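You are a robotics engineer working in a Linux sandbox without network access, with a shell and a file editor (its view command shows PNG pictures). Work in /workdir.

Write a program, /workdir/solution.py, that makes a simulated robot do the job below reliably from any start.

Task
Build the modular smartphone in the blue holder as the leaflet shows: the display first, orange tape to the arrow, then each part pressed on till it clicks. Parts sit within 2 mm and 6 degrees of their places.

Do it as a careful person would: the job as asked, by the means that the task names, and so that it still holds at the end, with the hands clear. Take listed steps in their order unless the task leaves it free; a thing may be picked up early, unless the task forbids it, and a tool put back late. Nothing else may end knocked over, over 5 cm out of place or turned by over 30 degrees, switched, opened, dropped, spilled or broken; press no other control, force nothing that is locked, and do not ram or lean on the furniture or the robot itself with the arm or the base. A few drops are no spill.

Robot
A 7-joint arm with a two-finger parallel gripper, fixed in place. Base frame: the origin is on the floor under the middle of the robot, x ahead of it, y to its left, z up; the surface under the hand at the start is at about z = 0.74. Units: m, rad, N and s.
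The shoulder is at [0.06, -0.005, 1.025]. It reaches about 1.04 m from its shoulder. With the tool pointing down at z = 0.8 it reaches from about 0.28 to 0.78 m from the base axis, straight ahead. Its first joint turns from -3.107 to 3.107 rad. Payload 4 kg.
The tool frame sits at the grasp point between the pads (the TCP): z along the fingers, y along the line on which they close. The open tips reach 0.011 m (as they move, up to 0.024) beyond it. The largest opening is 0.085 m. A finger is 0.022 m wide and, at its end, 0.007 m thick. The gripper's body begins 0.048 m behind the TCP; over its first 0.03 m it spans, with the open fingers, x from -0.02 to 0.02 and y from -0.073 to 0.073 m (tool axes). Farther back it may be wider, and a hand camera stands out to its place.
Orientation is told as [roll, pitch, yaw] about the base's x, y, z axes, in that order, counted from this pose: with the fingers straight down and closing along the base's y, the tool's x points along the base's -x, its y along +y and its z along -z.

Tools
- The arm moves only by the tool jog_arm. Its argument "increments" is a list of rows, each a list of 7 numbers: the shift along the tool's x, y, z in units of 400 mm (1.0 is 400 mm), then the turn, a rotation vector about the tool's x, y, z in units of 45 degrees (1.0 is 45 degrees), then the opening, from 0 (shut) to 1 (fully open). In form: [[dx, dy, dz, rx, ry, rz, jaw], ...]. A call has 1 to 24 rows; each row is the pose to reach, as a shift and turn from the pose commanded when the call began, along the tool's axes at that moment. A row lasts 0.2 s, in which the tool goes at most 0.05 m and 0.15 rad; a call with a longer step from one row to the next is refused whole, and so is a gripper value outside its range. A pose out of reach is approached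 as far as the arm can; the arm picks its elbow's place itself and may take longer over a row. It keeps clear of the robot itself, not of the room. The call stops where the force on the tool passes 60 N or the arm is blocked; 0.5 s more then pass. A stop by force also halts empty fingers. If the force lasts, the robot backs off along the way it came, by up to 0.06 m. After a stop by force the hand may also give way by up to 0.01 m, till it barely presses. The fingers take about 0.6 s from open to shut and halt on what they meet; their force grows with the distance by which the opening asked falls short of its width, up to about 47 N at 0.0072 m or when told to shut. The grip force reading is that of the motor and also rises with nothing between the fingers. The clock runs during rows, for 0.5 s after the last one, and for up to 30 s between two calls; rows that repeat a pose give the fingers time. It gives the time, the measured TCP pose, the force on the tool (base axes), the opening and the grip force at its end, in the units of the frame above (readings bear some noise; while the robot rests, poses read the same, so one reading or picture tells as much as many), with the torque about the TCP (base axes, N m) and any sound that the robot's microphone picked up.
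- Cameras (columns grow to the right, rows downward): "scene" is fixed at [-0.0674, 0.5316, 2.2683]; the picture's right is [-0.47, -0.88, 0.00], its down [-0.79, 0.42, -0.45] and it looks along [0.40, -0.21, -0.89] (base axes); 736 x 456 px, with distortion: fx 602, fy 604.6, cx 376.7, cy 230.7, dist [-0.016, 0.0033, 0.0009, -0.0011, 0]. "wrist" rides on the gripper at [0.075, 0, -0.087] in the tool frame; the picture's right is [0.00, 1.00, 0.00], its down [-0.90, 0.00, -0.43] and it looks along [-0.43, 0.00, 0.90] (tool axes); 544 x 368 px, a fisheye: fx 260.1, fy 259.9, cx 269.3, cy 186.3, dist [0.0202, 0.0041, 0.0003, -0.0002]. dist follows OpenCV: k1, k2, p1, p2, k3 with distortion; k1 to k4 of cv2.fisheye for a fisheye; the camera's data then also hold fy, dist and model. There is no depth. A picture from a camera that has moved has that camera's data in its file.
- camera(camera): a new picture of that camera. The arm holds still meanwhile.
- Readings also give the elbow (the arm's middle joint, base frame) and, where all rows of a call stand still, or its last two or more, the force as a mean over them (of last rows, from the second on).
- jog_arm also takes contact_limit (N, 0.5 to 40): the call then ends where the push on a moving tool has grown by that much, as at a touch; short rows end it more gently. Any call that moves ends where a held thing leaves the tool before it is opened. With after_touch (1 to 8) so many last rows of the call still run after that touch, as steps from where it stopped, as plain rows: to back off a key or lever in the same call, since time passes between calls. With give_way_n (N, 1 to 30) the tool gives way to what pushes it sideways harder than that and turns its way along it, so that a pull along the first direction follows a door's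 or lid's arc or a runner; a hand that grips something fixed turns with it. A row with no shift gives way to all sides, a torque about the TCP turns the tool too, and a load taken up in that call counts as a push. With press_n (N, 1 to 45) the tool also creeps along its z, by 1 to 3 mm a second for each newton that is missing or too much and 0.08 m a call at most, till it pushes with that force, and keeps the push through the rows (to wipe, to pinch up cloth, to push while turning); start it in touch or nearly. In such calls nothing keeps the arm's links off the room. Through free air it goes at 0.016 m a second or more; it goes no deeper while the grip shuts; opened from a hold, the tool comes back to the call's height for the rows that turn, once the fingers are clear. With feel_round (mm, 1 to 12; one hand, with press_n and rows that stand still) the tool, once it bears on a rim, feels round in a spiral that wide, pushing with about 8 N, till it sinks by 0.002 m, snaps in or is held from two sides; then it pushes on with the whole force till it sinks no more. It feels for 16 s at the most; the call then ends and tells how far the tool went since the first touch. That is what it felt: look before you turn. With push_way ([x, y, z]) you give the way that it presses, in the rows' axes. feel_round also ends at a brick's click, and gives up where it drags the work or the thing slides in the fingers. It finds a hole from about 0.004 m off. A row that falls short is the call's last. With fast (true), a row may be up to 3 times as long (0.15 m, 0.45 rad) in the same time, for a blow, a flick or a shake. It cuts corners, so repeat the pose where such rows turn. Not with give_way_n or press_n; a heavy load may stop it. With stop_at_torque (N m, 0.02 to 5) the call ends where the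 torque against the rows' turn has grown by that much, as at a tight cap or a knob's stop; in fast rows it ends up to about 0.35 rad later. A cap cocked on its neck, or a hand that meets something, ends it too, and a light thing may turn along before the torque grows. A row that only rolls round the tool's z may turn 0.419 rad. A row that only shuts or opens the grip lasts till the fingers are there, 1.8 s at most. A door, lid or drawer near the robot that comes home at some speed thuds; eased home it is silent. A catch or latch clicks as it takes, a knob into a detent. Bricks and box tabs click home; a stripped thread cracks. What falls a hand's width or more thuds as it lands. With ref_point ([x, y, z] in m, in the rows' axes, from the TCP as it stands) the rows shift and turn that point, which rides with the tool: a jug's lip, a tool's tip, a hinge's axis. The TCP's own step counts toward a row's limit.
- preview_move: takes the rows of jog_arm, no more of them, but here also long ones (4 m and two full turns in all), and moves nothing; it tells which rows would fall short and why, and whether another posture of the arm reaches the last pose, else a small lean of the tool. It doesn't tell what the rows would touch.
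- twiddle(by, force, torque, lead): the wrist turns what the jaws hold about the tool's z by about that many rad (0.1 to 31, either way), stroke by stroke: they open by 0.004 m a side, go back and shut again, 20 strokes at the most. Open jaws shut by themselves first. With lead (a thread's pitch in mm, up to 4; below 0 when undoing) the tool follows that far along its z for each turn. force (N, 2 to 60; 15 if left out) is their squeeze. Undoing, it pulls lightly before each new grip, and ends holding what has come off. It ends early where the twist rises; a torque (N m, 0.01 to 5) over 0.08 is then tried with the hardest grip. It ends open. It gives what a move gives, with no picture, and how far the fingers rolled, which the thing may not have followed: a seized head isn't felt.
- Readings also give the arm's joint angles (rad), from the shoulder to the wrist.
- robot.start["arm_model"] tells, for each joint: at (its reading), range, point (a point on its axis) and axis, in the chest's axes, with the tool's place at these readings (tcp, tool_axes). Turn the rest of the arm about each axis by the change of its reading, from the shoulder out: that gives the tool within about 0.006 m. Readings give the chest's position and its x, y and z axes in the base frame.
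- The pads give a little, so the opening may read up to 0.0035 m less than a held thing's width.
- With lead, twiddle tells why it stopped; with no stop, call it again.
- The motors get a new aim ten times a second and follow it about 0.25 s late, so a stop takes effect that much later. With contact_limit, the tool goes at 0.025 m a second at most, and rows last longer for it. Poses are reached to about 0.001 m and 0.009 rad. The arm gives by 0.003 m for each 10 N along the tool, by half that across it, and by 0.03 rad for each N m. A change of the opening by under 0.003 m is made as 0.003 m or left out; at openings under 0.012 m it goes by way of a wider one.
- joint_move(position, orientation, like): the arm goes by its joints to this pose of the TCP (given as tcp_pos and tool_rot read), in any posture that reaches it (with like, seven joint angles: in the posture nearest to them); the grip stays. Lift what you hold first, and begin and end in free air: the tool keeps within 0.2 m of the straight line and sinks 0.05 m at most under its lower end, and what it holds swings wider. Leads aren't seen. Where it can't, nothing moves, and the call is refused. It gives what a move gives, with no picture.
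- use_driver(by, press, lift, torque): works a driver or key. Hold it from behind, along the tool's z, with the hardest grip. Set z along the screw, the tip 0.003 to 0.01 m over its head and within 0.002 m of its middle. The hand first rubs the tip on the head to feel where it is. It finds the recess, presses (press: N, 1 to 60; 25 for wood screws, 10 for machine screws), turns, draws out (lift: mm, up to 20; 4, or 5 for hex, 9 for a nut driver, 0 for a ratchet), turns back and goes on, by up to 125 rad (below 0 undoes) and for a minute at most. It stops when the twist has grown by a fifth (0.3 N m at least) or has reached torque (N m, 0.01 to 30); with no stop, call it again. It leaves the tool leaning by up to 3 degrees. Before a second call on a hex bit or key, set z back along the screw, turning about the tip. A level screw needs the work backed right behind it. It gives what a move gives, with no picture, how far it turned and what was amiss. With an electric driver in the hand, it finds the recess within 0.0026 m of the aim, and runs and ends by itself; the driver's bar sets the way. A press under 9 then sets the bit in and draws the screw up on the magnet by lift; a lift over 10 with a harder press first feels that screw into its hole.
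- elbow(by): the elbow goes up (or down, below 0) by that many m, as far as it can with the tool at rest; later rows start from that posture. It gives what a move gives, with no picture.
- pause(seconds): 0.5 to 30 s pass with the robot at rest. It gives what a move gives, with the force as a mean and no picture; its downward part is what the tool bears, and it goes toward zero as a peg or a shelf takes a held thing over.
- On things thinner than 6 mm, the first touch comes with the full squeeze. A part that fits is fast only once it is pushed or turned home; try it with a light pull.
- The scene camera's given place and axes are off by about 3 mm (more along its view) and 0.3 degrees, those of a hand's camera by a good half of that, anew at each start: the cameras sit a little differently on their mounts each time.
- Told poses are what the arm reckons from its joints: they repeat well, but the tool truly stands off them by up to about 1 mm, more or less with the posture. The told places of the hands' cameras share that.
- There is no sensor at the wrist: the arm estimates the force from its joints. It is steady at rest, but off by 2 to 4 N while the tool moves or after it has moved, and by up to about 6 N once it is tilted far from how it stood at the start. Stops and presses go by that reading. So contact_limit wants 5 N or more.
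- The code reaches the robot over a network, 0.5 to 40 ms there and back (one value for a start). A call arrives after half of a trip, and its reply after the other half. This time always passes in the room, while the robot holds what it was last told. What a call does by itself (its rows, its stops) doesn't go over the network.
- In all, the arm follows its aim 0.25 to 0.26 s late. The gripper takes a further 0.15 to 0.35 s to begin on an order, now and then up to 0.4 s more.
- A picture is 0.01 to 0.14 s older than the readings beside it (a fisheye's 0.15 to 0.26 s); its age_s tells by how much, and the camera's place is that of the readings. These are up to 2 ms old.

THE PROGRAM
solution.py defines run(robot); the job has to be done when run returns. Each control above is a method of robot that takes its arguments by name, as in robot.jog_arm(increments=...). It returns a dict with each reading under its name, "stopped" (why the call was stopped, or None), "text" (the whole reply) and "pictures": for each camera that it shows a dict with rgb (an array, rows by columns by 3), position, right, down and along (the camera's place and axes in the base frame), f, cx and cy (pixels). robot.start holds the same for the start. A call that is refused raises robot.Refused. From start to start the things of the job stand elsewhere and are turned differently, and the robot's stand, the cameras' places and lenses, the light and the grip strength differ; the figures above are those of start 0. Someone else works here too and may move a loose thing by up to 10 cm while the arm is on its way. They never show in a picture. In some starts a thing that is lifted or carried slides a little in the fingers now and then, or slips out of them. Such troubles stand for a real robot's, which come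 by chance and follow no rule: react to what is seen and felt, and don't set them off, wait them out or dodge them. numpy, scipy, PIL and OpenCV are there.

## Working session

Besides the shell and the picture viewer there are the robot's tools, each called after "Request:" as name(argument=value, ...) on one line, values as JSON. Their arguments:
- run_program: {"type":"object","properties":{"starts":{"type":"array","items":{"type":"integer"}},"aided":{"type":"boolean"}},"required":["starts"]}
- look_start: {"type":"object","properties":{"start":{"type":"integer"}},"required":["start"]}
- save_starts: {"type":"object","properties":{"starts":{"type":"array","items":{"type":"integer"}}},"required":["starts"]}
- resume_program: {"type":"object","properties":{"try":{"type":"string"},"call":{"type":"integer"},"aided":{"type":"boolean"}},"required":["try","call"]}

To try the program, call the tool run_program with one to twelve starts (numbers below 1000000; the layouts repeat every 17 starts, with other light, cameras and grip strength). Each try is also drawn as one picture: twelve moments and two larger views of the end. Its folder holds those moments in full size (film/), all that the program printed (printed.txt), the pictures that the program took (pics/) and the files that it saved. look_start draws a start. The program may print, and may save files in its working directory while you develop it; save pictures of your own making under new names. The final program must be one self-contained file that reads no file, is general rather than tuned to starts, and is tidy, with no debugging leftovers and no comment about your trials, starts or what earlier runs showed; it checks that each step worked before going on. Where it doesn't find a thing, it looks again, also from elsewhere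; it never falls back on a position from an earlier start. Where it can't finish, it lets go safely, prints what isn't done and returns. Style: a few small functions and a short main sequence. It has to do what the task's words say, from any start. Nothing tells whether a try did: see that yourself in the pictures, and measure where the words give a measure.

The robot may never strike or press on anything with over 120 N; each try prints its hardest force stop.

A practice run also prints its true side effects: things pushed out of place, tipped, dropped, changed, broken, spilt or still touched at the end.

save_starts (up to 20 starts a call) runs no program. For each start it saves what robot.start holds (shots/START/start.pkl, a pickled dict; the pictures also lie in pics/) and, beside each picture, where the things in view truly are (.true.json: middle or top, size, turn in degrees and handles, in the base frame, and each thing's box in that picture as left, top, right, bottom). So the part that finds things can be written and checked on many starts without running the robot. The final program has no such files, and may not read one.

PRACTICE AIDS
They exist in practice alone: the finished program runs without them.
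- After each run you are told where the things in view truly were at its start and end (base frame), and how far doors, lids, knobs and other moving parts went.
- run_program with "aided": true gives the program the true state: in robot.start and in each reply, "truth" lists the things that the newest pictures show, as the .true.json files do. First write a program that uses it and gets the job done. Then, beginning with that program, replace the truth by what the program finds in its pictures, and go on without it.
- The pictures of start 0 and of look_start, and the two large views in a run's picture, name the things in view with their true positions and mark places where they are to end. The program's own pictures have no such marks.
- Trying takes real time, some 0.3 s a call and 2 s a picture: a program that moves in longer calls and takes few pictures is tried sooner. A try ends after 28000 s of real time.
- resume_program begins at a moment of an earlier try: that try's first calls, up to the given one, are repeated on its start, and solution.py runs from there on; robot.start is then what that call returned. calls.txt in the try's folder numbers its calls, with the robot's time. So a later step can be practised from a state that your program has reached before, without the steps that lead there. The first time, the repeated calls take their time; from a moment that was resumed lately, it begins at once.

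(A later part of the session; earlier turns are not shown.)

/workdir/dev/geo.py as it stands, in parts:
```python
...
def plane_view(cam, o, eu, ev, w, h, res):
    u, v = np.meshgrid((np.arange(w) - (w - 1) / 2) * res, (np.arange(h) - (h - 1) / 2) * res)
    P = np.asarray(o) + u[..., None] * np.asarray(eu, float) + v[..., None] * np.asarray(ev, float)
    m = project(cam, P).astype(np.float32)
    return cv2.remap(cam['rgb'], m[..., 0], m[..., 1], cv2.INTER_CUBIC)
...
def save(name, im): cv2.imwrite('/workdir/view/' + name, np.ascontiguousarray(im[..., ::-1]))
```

View /workdir/view/leaf0.png

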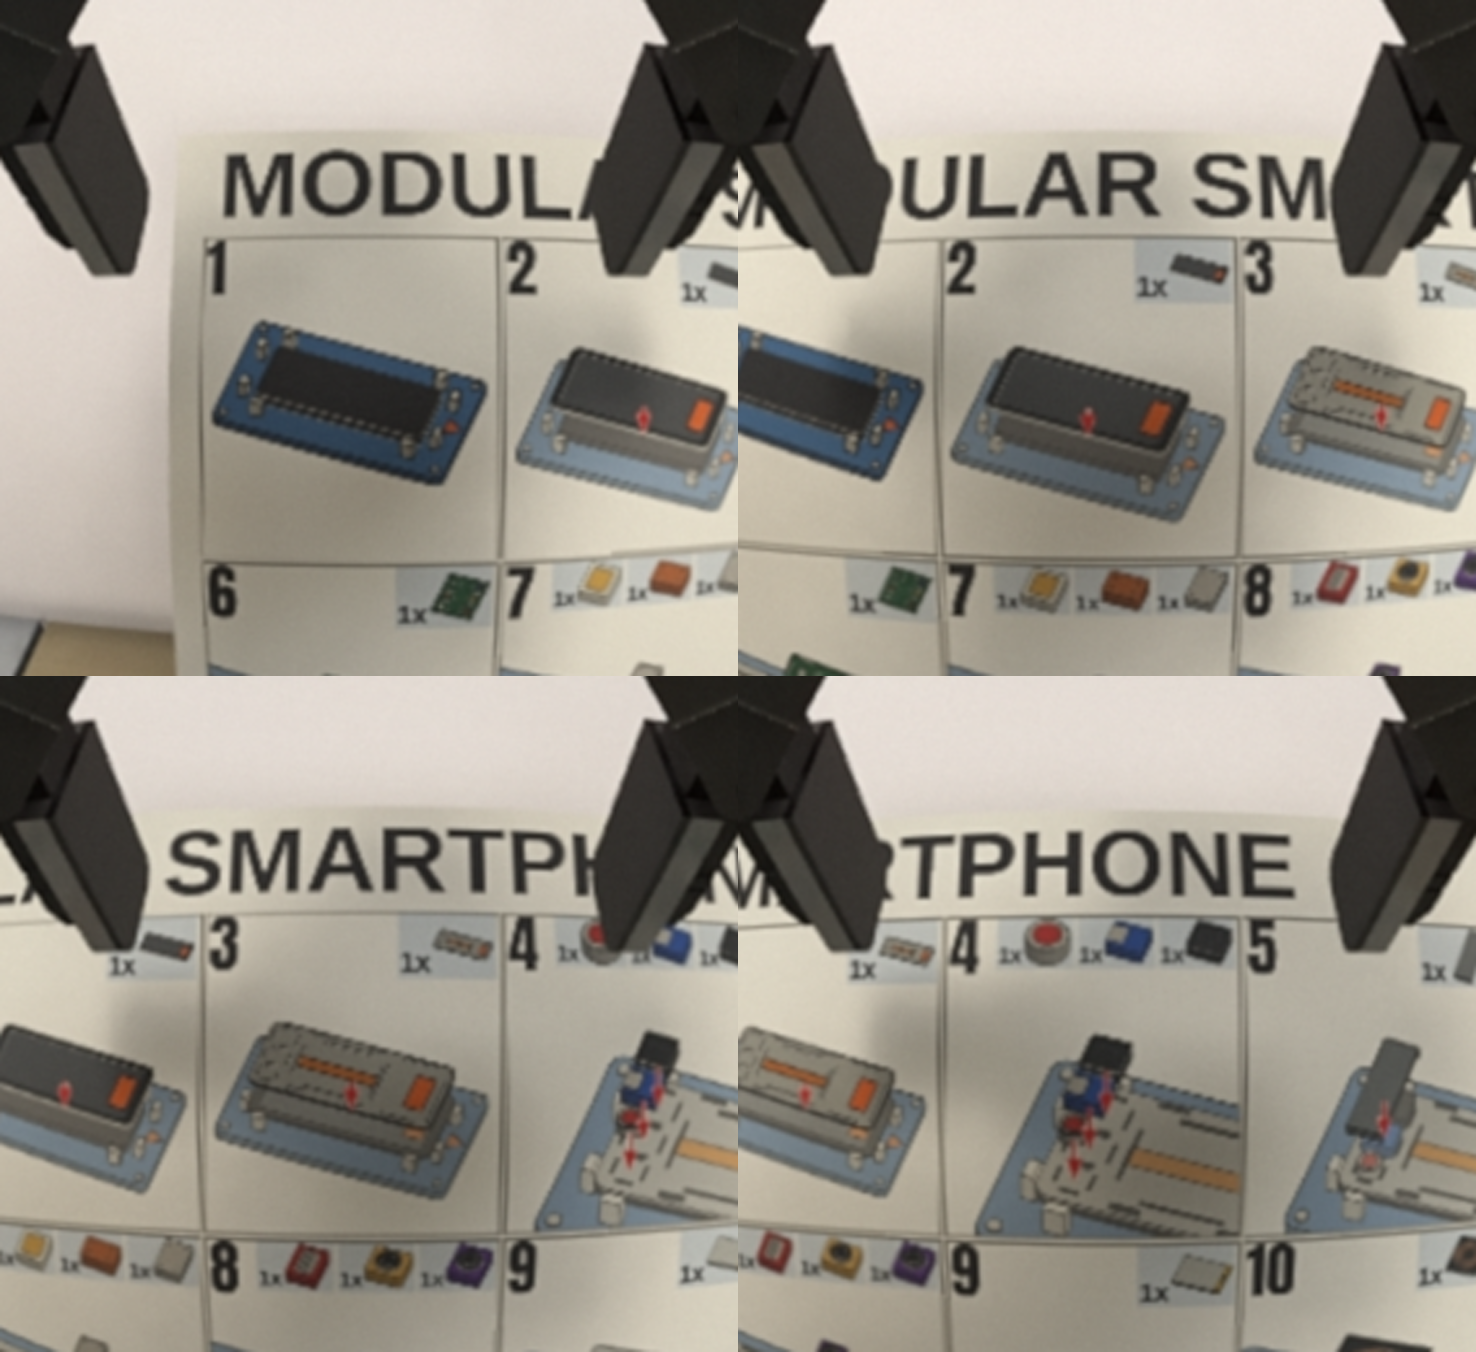

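View /workdir/view/leaf1.png

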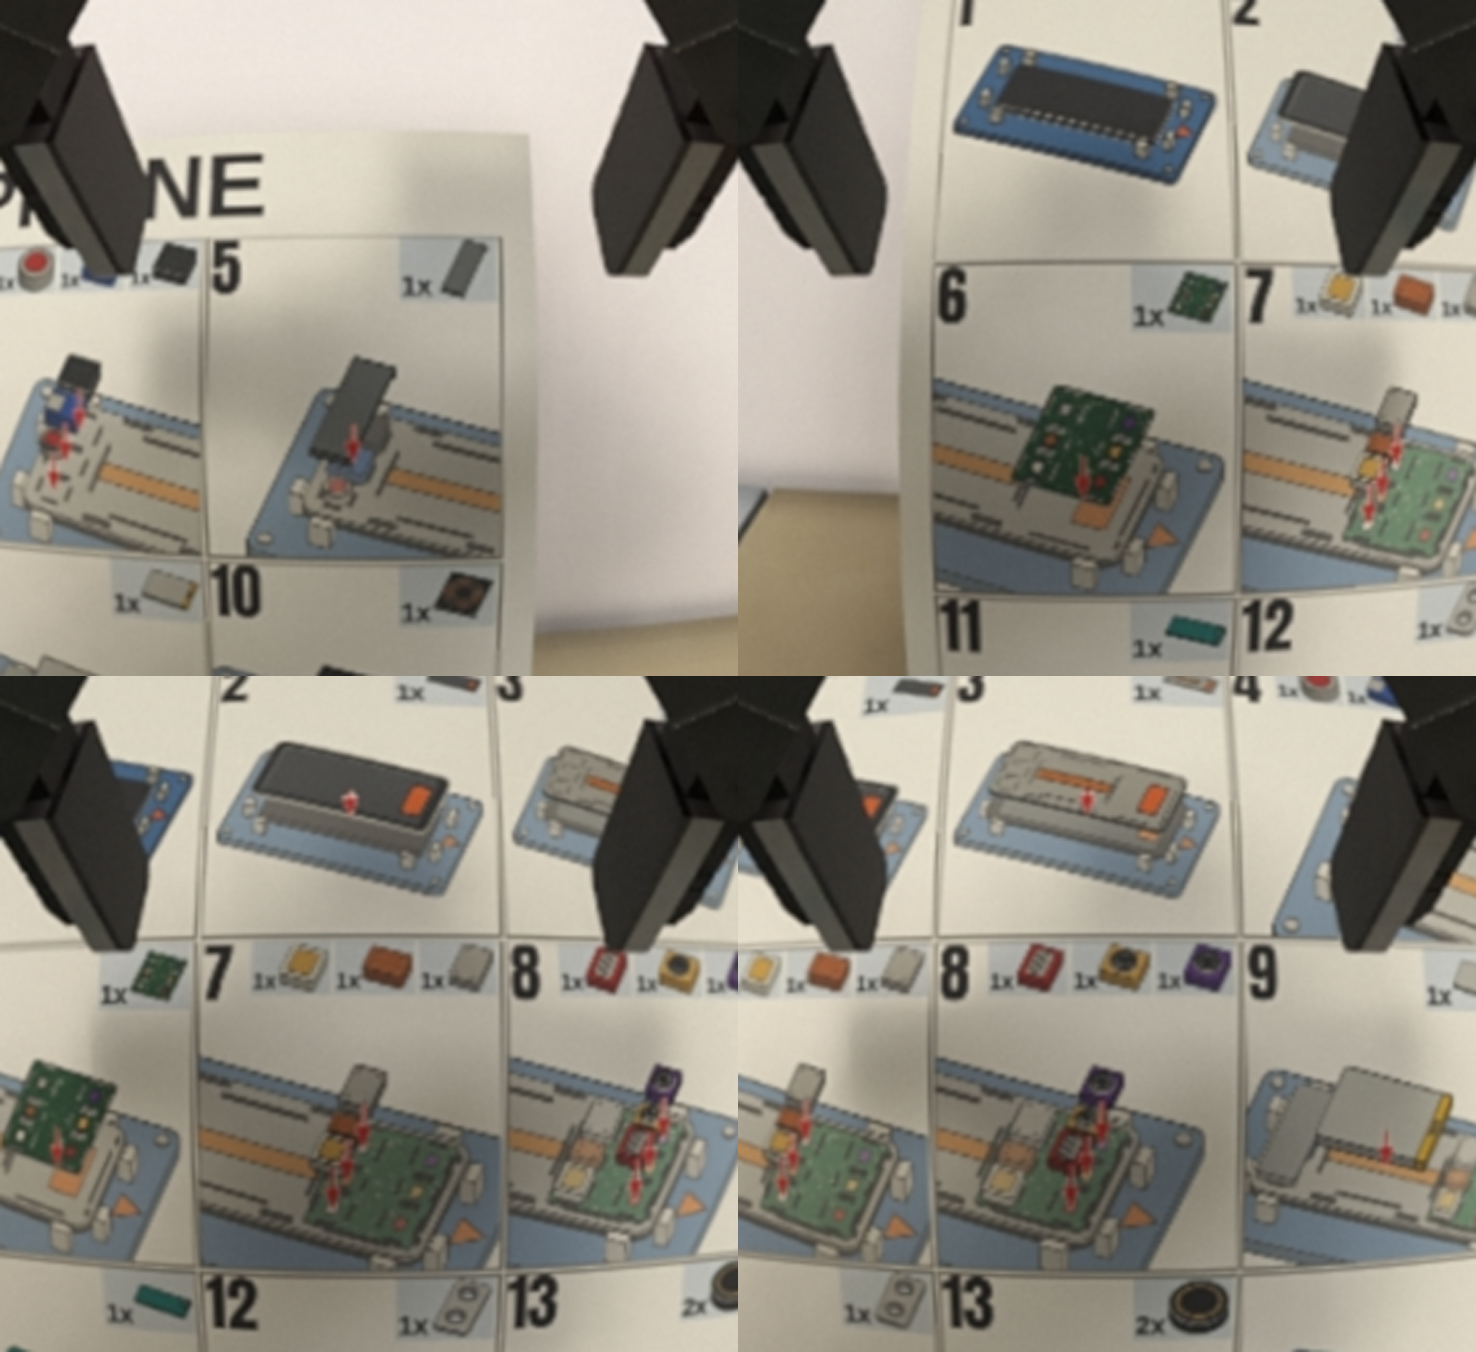

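View /workdir/view/leaf2.png

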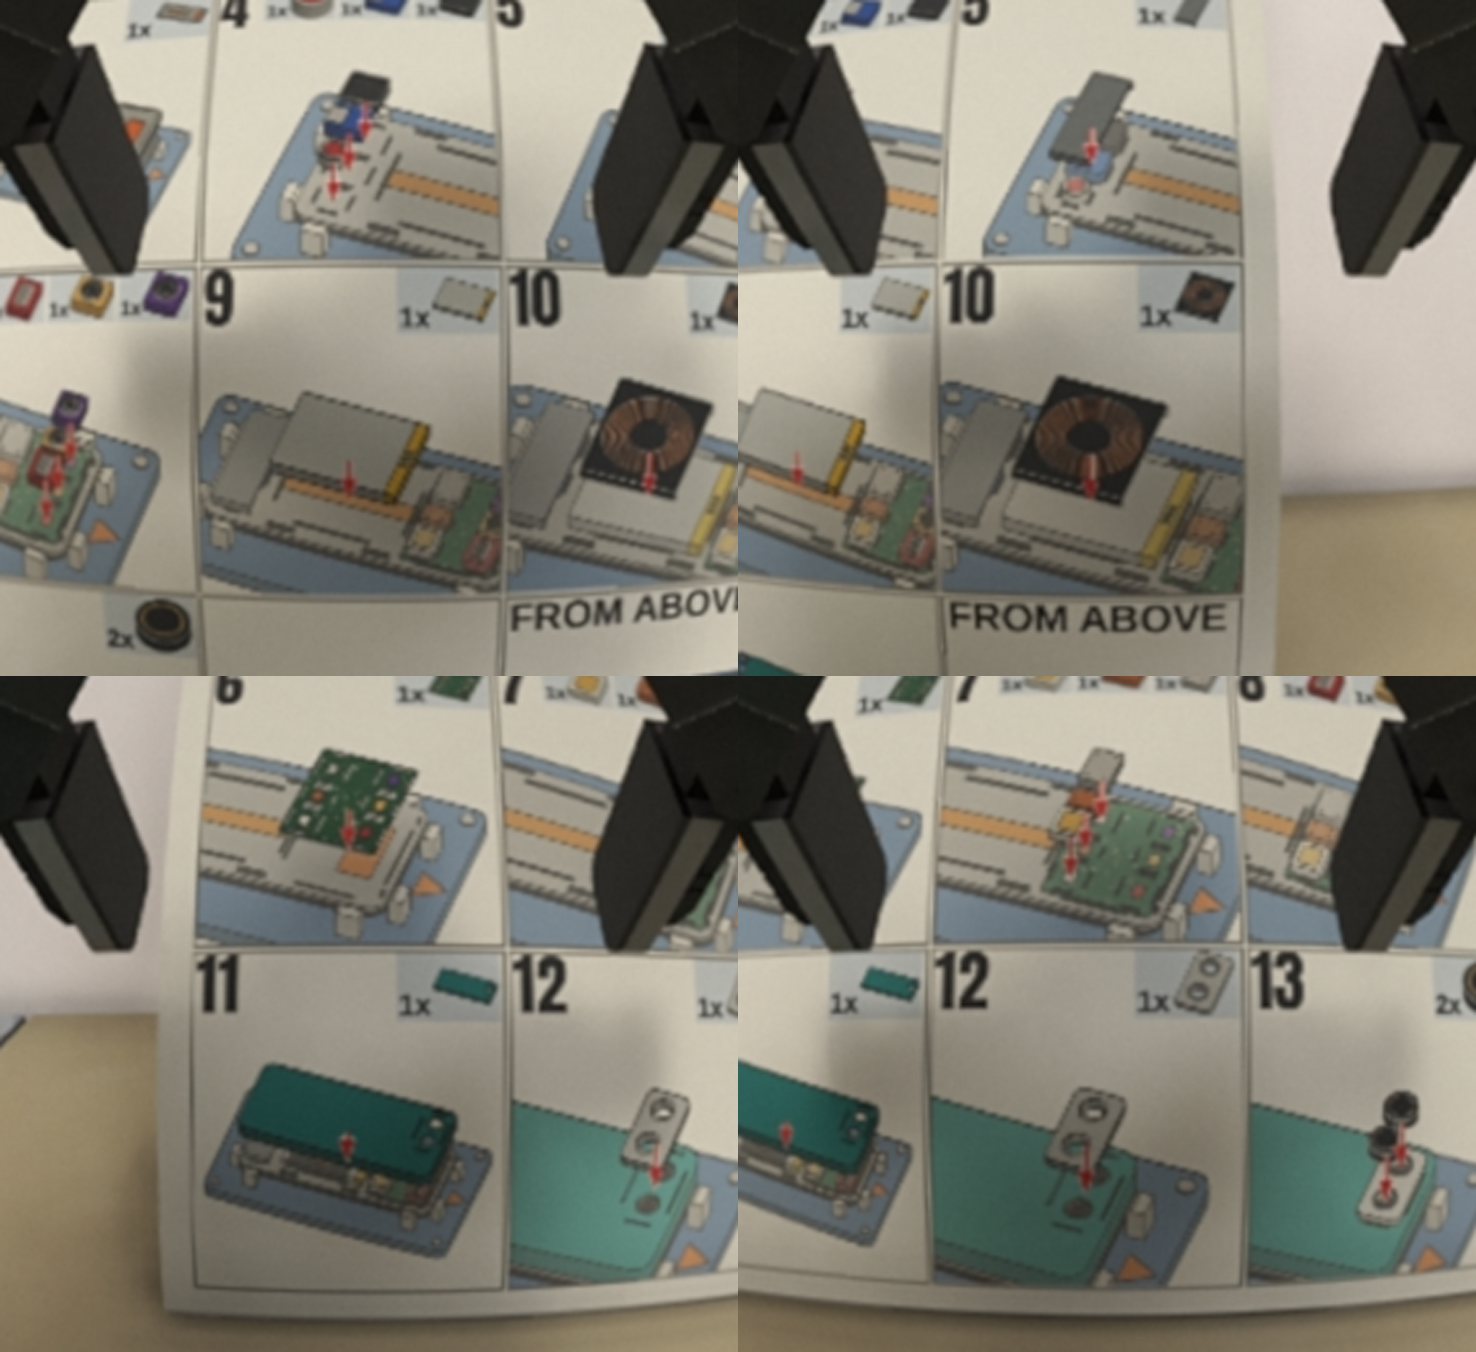

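View /workdir/view/leaf3.png

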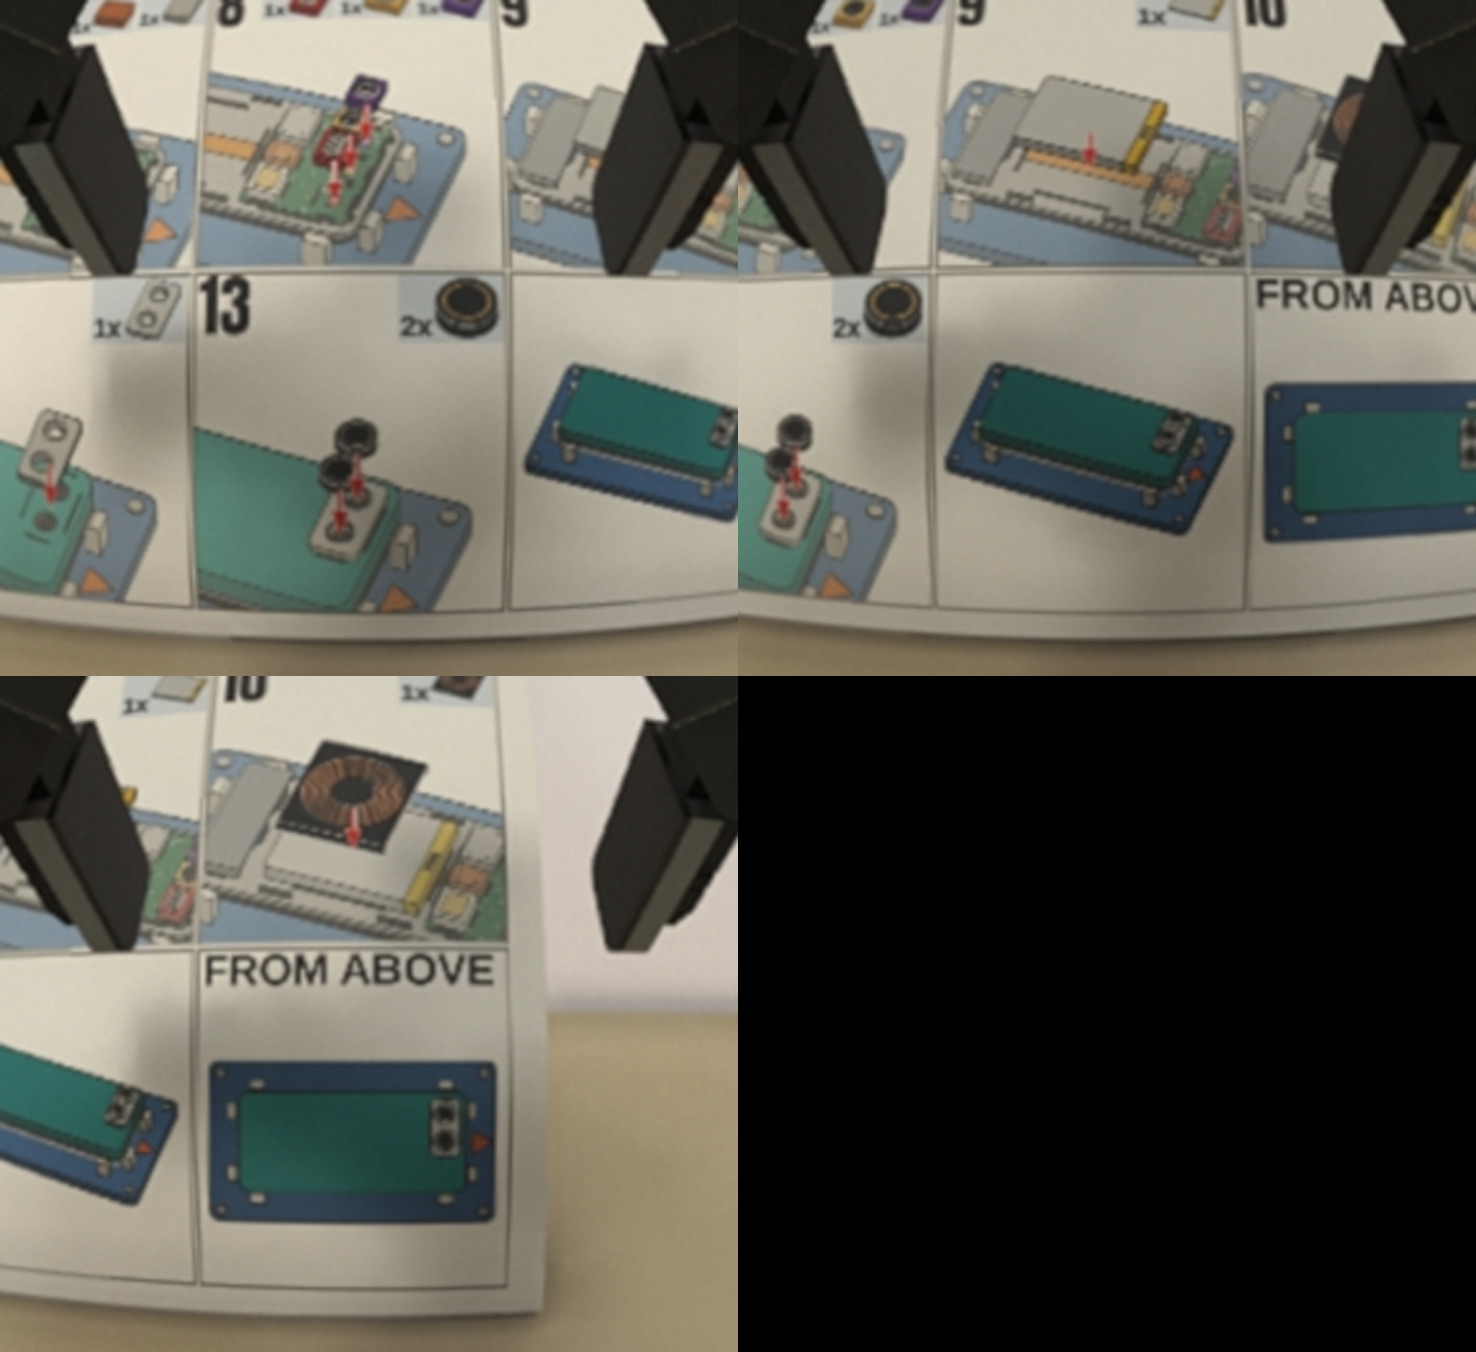

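```bash
cd /workdir; python3 -c "
import sys; sys.path.insert(0,'dev')
from geo import *
S=pickle.load(open('runs/004_start15/shots.pkl','rb'))
T=[s for s in S if s[0]=='top']
def im(c): return cv2.resize(c['rgb'][::-1,::-1][60:330,80:464],None,fx=2,fy=2,interpolation=cv2.INTER_CUBIC)
q=[im(T[i][1]) for i in (0,1,2,3,4,6)]
save('a.png',np.vstack([np.hstack(q[i*2:i*2+2]) for i in range(3)]))
q=[im(T[i][1]) for i in (7,8,9,10,13,14)]
save('b.png',np.vstack([np.hstack(q[i*2:i*2+2]) for i in range(3)]))
seen={}
for s in S:
    tr=s[2]
    for t in (tr if isinstance(tr,list) else tr.get('things',tr) if tr else []):
        seen[(t['name'],tuple(t['centre']))]=t
for k,t in seen.items(): print({a:b for a,b in t.items() if a!='box'})
"
```

```text
{'name': 'display module', 'centre': [0.414, 0.297, 0.753], 'size': [0.134, 0.06, 0.003], 'yaw': -91.0, 'tilt': 0, 'foot_top_z': [0.752, 0.755]}
{'name': 'core frame', 'centre': [0.509, 0.295, 0.754], 'size': [0.134, 0.06, 0.005], 'yaw': -91.0, 'tilt': 0, 'foot_top_z': [0.752, 0.757]}
{'name': 'speaker module', 'centre': [0.382, -0.085, 0.755], 'size': [0.016, 0.016, 0.006], 'yaw': -94.0, 'tilt': 0, 'foot_top_z': [0.752, 0.758]}
{'name': 'charging port module', 'centre': [0.379, -0.137, 0.755], 'size': [0.016, 0.014, 0.006], 'yaw': -94.0, 'tilt': 0, 'foot_top_z': [0.752, 0.758]}
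{'name': 'vibration motor', 'centre': [0.375, -0.188, 0.755], 'size': [0.012, 0.012, 0.006], 'yaw': -94.0, 'tilt': 0, 'foot_top_z': [0.752, 0.758]}
{'name': 'module bracket', 'centre': [0.546, -0.252, 0.754], 'size': [0.018, 0.053, 0.005], 'yaw': -94.0, 'tilt': 0, 'foot_top_z': [0.752, 0.757]}
{'name': 'logic board', 'centre': [0.412, 0.183, 0.753], 'size': [0.041, 0.052, 0.003], 'yaw': -91.0, 'tilt': 0, 'foot_top_z': [0.752, 0.755]}
{'name': 'processor shield', 'centre': [0.372, -0.24, 0.754], 'size': [0.012, 0.018, 0.005], 'yaw': -94.0, 'tilt': 0, 'foot_top_z': [0.752, 0.757]}
{'name': 'radio shield', 'centre': [0.437, -0.088, 0.754], 'size': [0.012, 0.009, 0.005], 'yaw': -94.0, 'tilt': 0, 'foot_top_z': [0.752, 0.757]}
{'name': 'sim holder', 'centre': [0.434, -0.14, 0.754], 'size': [0.012, 0.014, 0.005], 'yaw': -94.0, 'tilt': 0, 'foot_top_z': [0.752, 0.757]}
{'name': 'wide camera', 'centre': [0.43, -0.192, 0.754], 'size': [0.012, 0.014, 0.005], 'yaw': -94.0, 'tilt': 0, 'foot_top_z': [0.752, 0.757]}
{'name': 'zoom camera', 'centre': [0.427, -0.244, 0.754], 'size': [0.012, 0.011, 0.005], 'yaw': -94.0, 'tilt': 0, 'foot_top_z': [0.752, 0.757]}
{'name': 'earpiece module', 'centre': [0.492, -0.092, 0.754], 'size': [0.012, 0.016, 0.005], 'yaw': -94.0, 'tilt': 0, 'foot_top_z': [0.752, 0.757]}
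{'name': 'slim battery', 'centre': [0.507, 0.181, 0.755], 'size': [0.056, 0.042, 0.006], 'yaw': -91.0, 'tilt': 0, 'foot_top_z': [0.752, 0.758]}
{'name': 'charging coil', 'centre': [0.602, 0.18, 0.754], 'size': [0.04, 0.046, 0.005], 'yaw': -91.0, 'tilt': 0, 'foot_top_z': [0.752, 0.757]}
{'name': 'teal back shell', 'centre': [0.604, 0.294, 0.755], 'size': [0.134, 0.06, 0.01], 'yaw': -91.0, 'tilt': 0, 'foot_top_z': [0.75, 0.76]}
{'name': 'camera bezel', 'centre': [0.552, -0.174, 0.754], 'size': [0.017, 0.033, 0.004], 'yaw': -94.0, 'tilt': 0, 'foot_top_z': [0.752, 0.756]}
{'name': 'lens ring', 'centre': [0.638, 0.014, 0.742], 'size': [0.014, 0.014, 0.004], 'yaw': 115.0, 'tilt': 0, 'foot_top_z': [0.74, 0.744]}
{'name': 'lens ring', 'centre': [0.516, -0.142, 0.747], 'size': [0.014, 0.014, 0.004], 'yaw': 4.0, 'tilt': 0, 'foot_top_z': [0.745, 0.749]}
```

View /workdir/view/a.png

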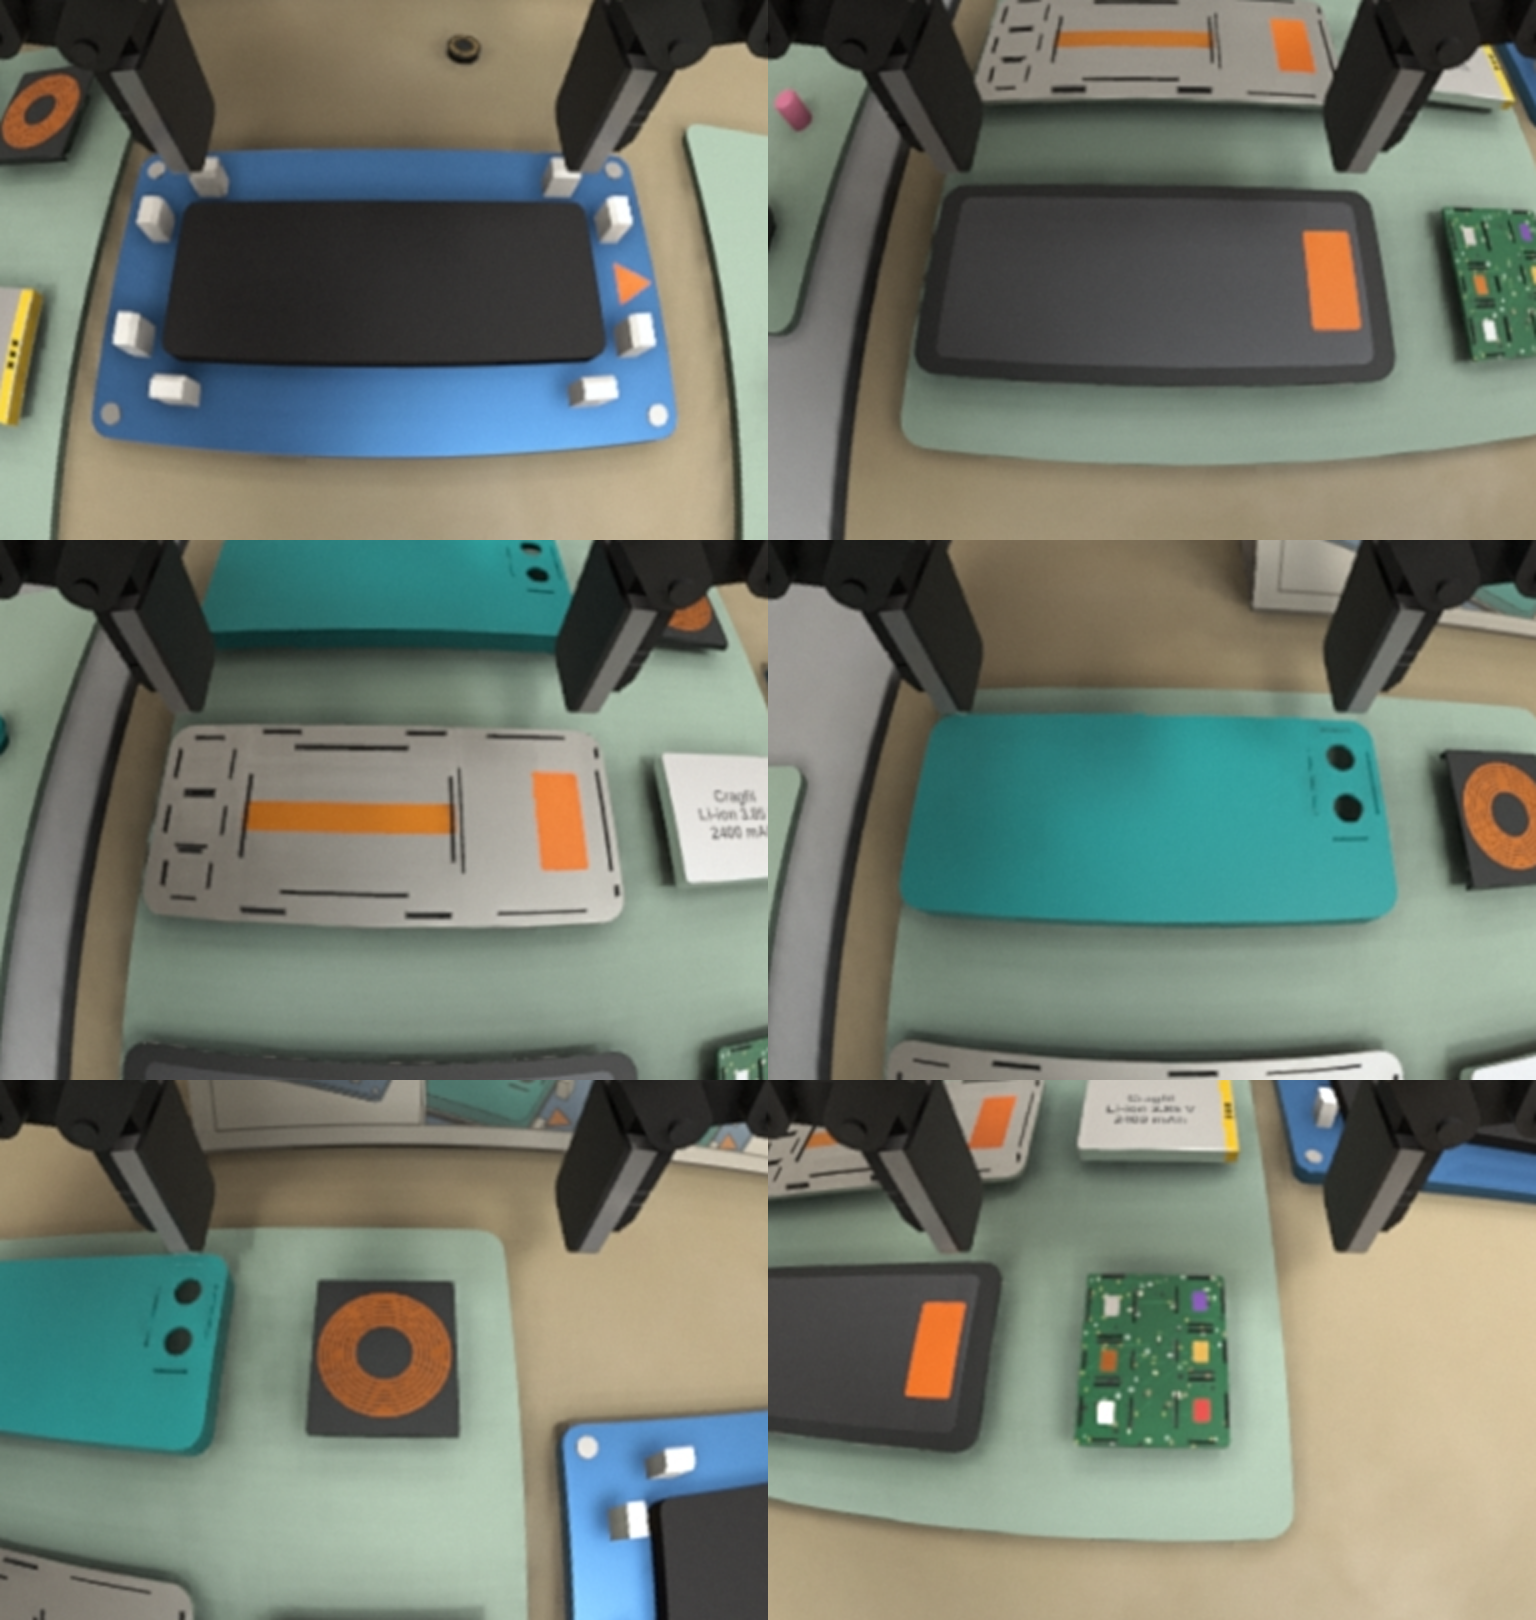

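View /workdir/view/b.png

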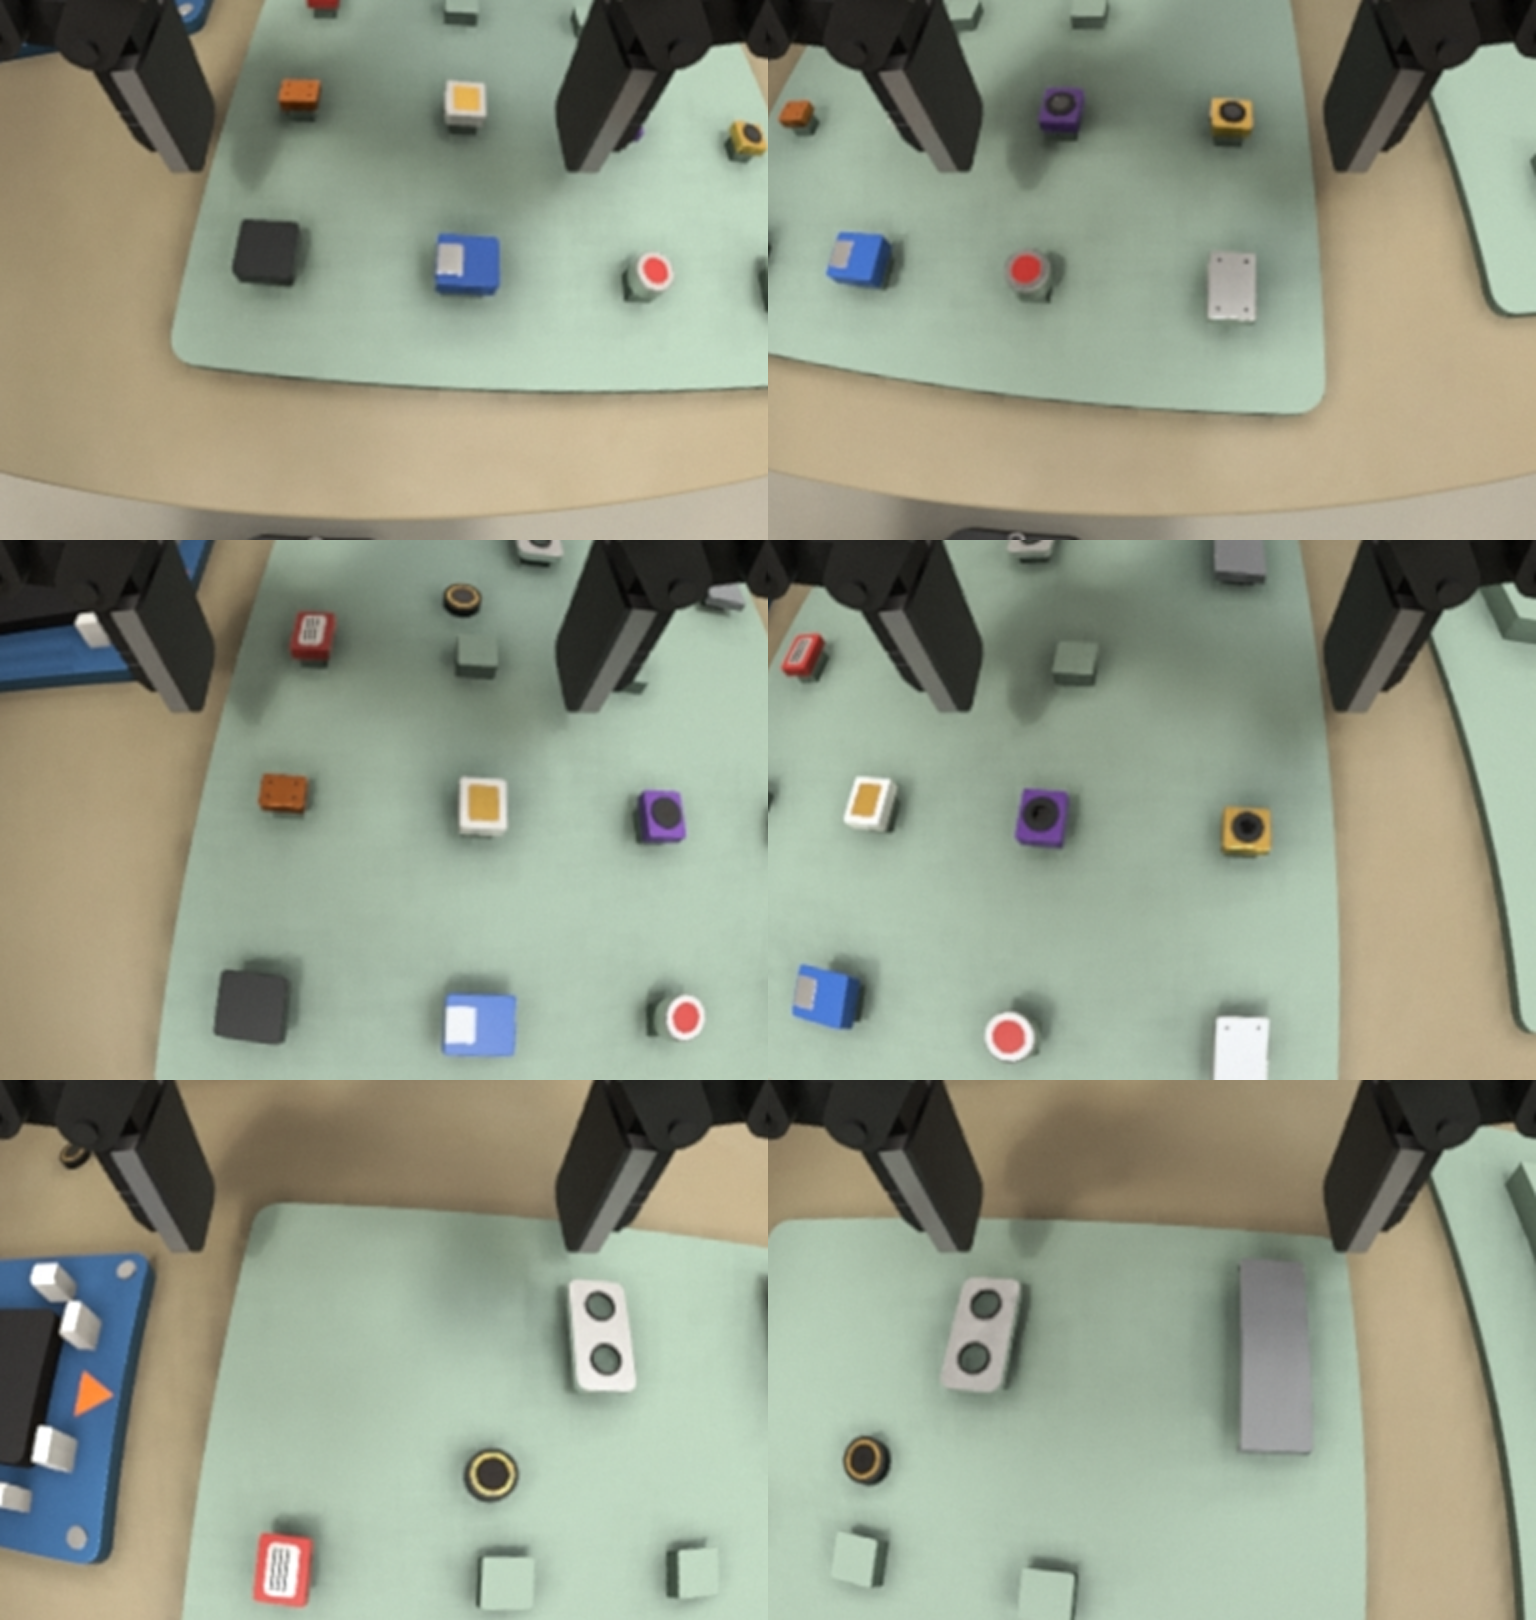

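```bash
cd /workdir; cat >> dev/geo.py <<'EOF'
def part_view(cam, c, yaw, w, h, res, grid=0.01):
    e = np.array([np.cos(yaw), np.sin(yaw), 0]); f = np.array([-e[1], e[0], 0])
    W, H = int(round(w / res)) + 1, int(round(h / res)) + 1
    im = plane_view(cam, c, e, -f, W, H, res).copy()
    if grid:
        for k in range(-20, 21):
            x = int(round((W - 1) / 2 + k * grid / res)); y = int(round((H - 1) / 2 - k * grid / res))
            cv2.putText(im, str(int(round(k * grid * 1000))), (x - 8, 12), 0, 0.4, (255, 0, 255), 1); cv2.putText(im, str(int(round(k * grid * 1000))), (0, y + 4), 0, 0.4, (255, 0, 255), 1)
            for j in range(-20, 21):
                cv2.drawMarker(im, (x, int(round((H - 1) / 2 - j * grid / res))), (255, 0, 255), cv2.MARKER_CROSS, 5, 1)
    return im
EOF
python3 -c "
import sys; sys.path.insert(0,'dev')
from geo import *
S=pickle.load(open('runs/004_start15/shots.pkl','rb'))
T=[s[1] for s in S if s[0]=='top']
y=np.radians(-91)
a=part_view(T[2],[0.509,0.295,0.755],y,0.15,0.07,0.0001)
b=part_view(T[3],[0.604,0.294,0.760],y,0.15,0.07,0.0001)
save('a.png',np.vstack([a,b]))
a=part_view(T[0],[0.535,0.045,0.757],np.radians(-90),0.2,0.12,0.00014)
b=part_view(T[6],[0.412,0.183,0.754],y,0.06,0.06,0.0001)
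c=part_view(T[4],[0.602,0.18,0.757],y,0.06,0.06,0.0001)
bb=np.hstack([b,c]); bb=np.pad(bb,((0,0),(0,a.shape[1]-bb.shape[1]),(0,0)))
save('b.png',np.vstack([a,bb]))
"
```

```text
(no output)
```

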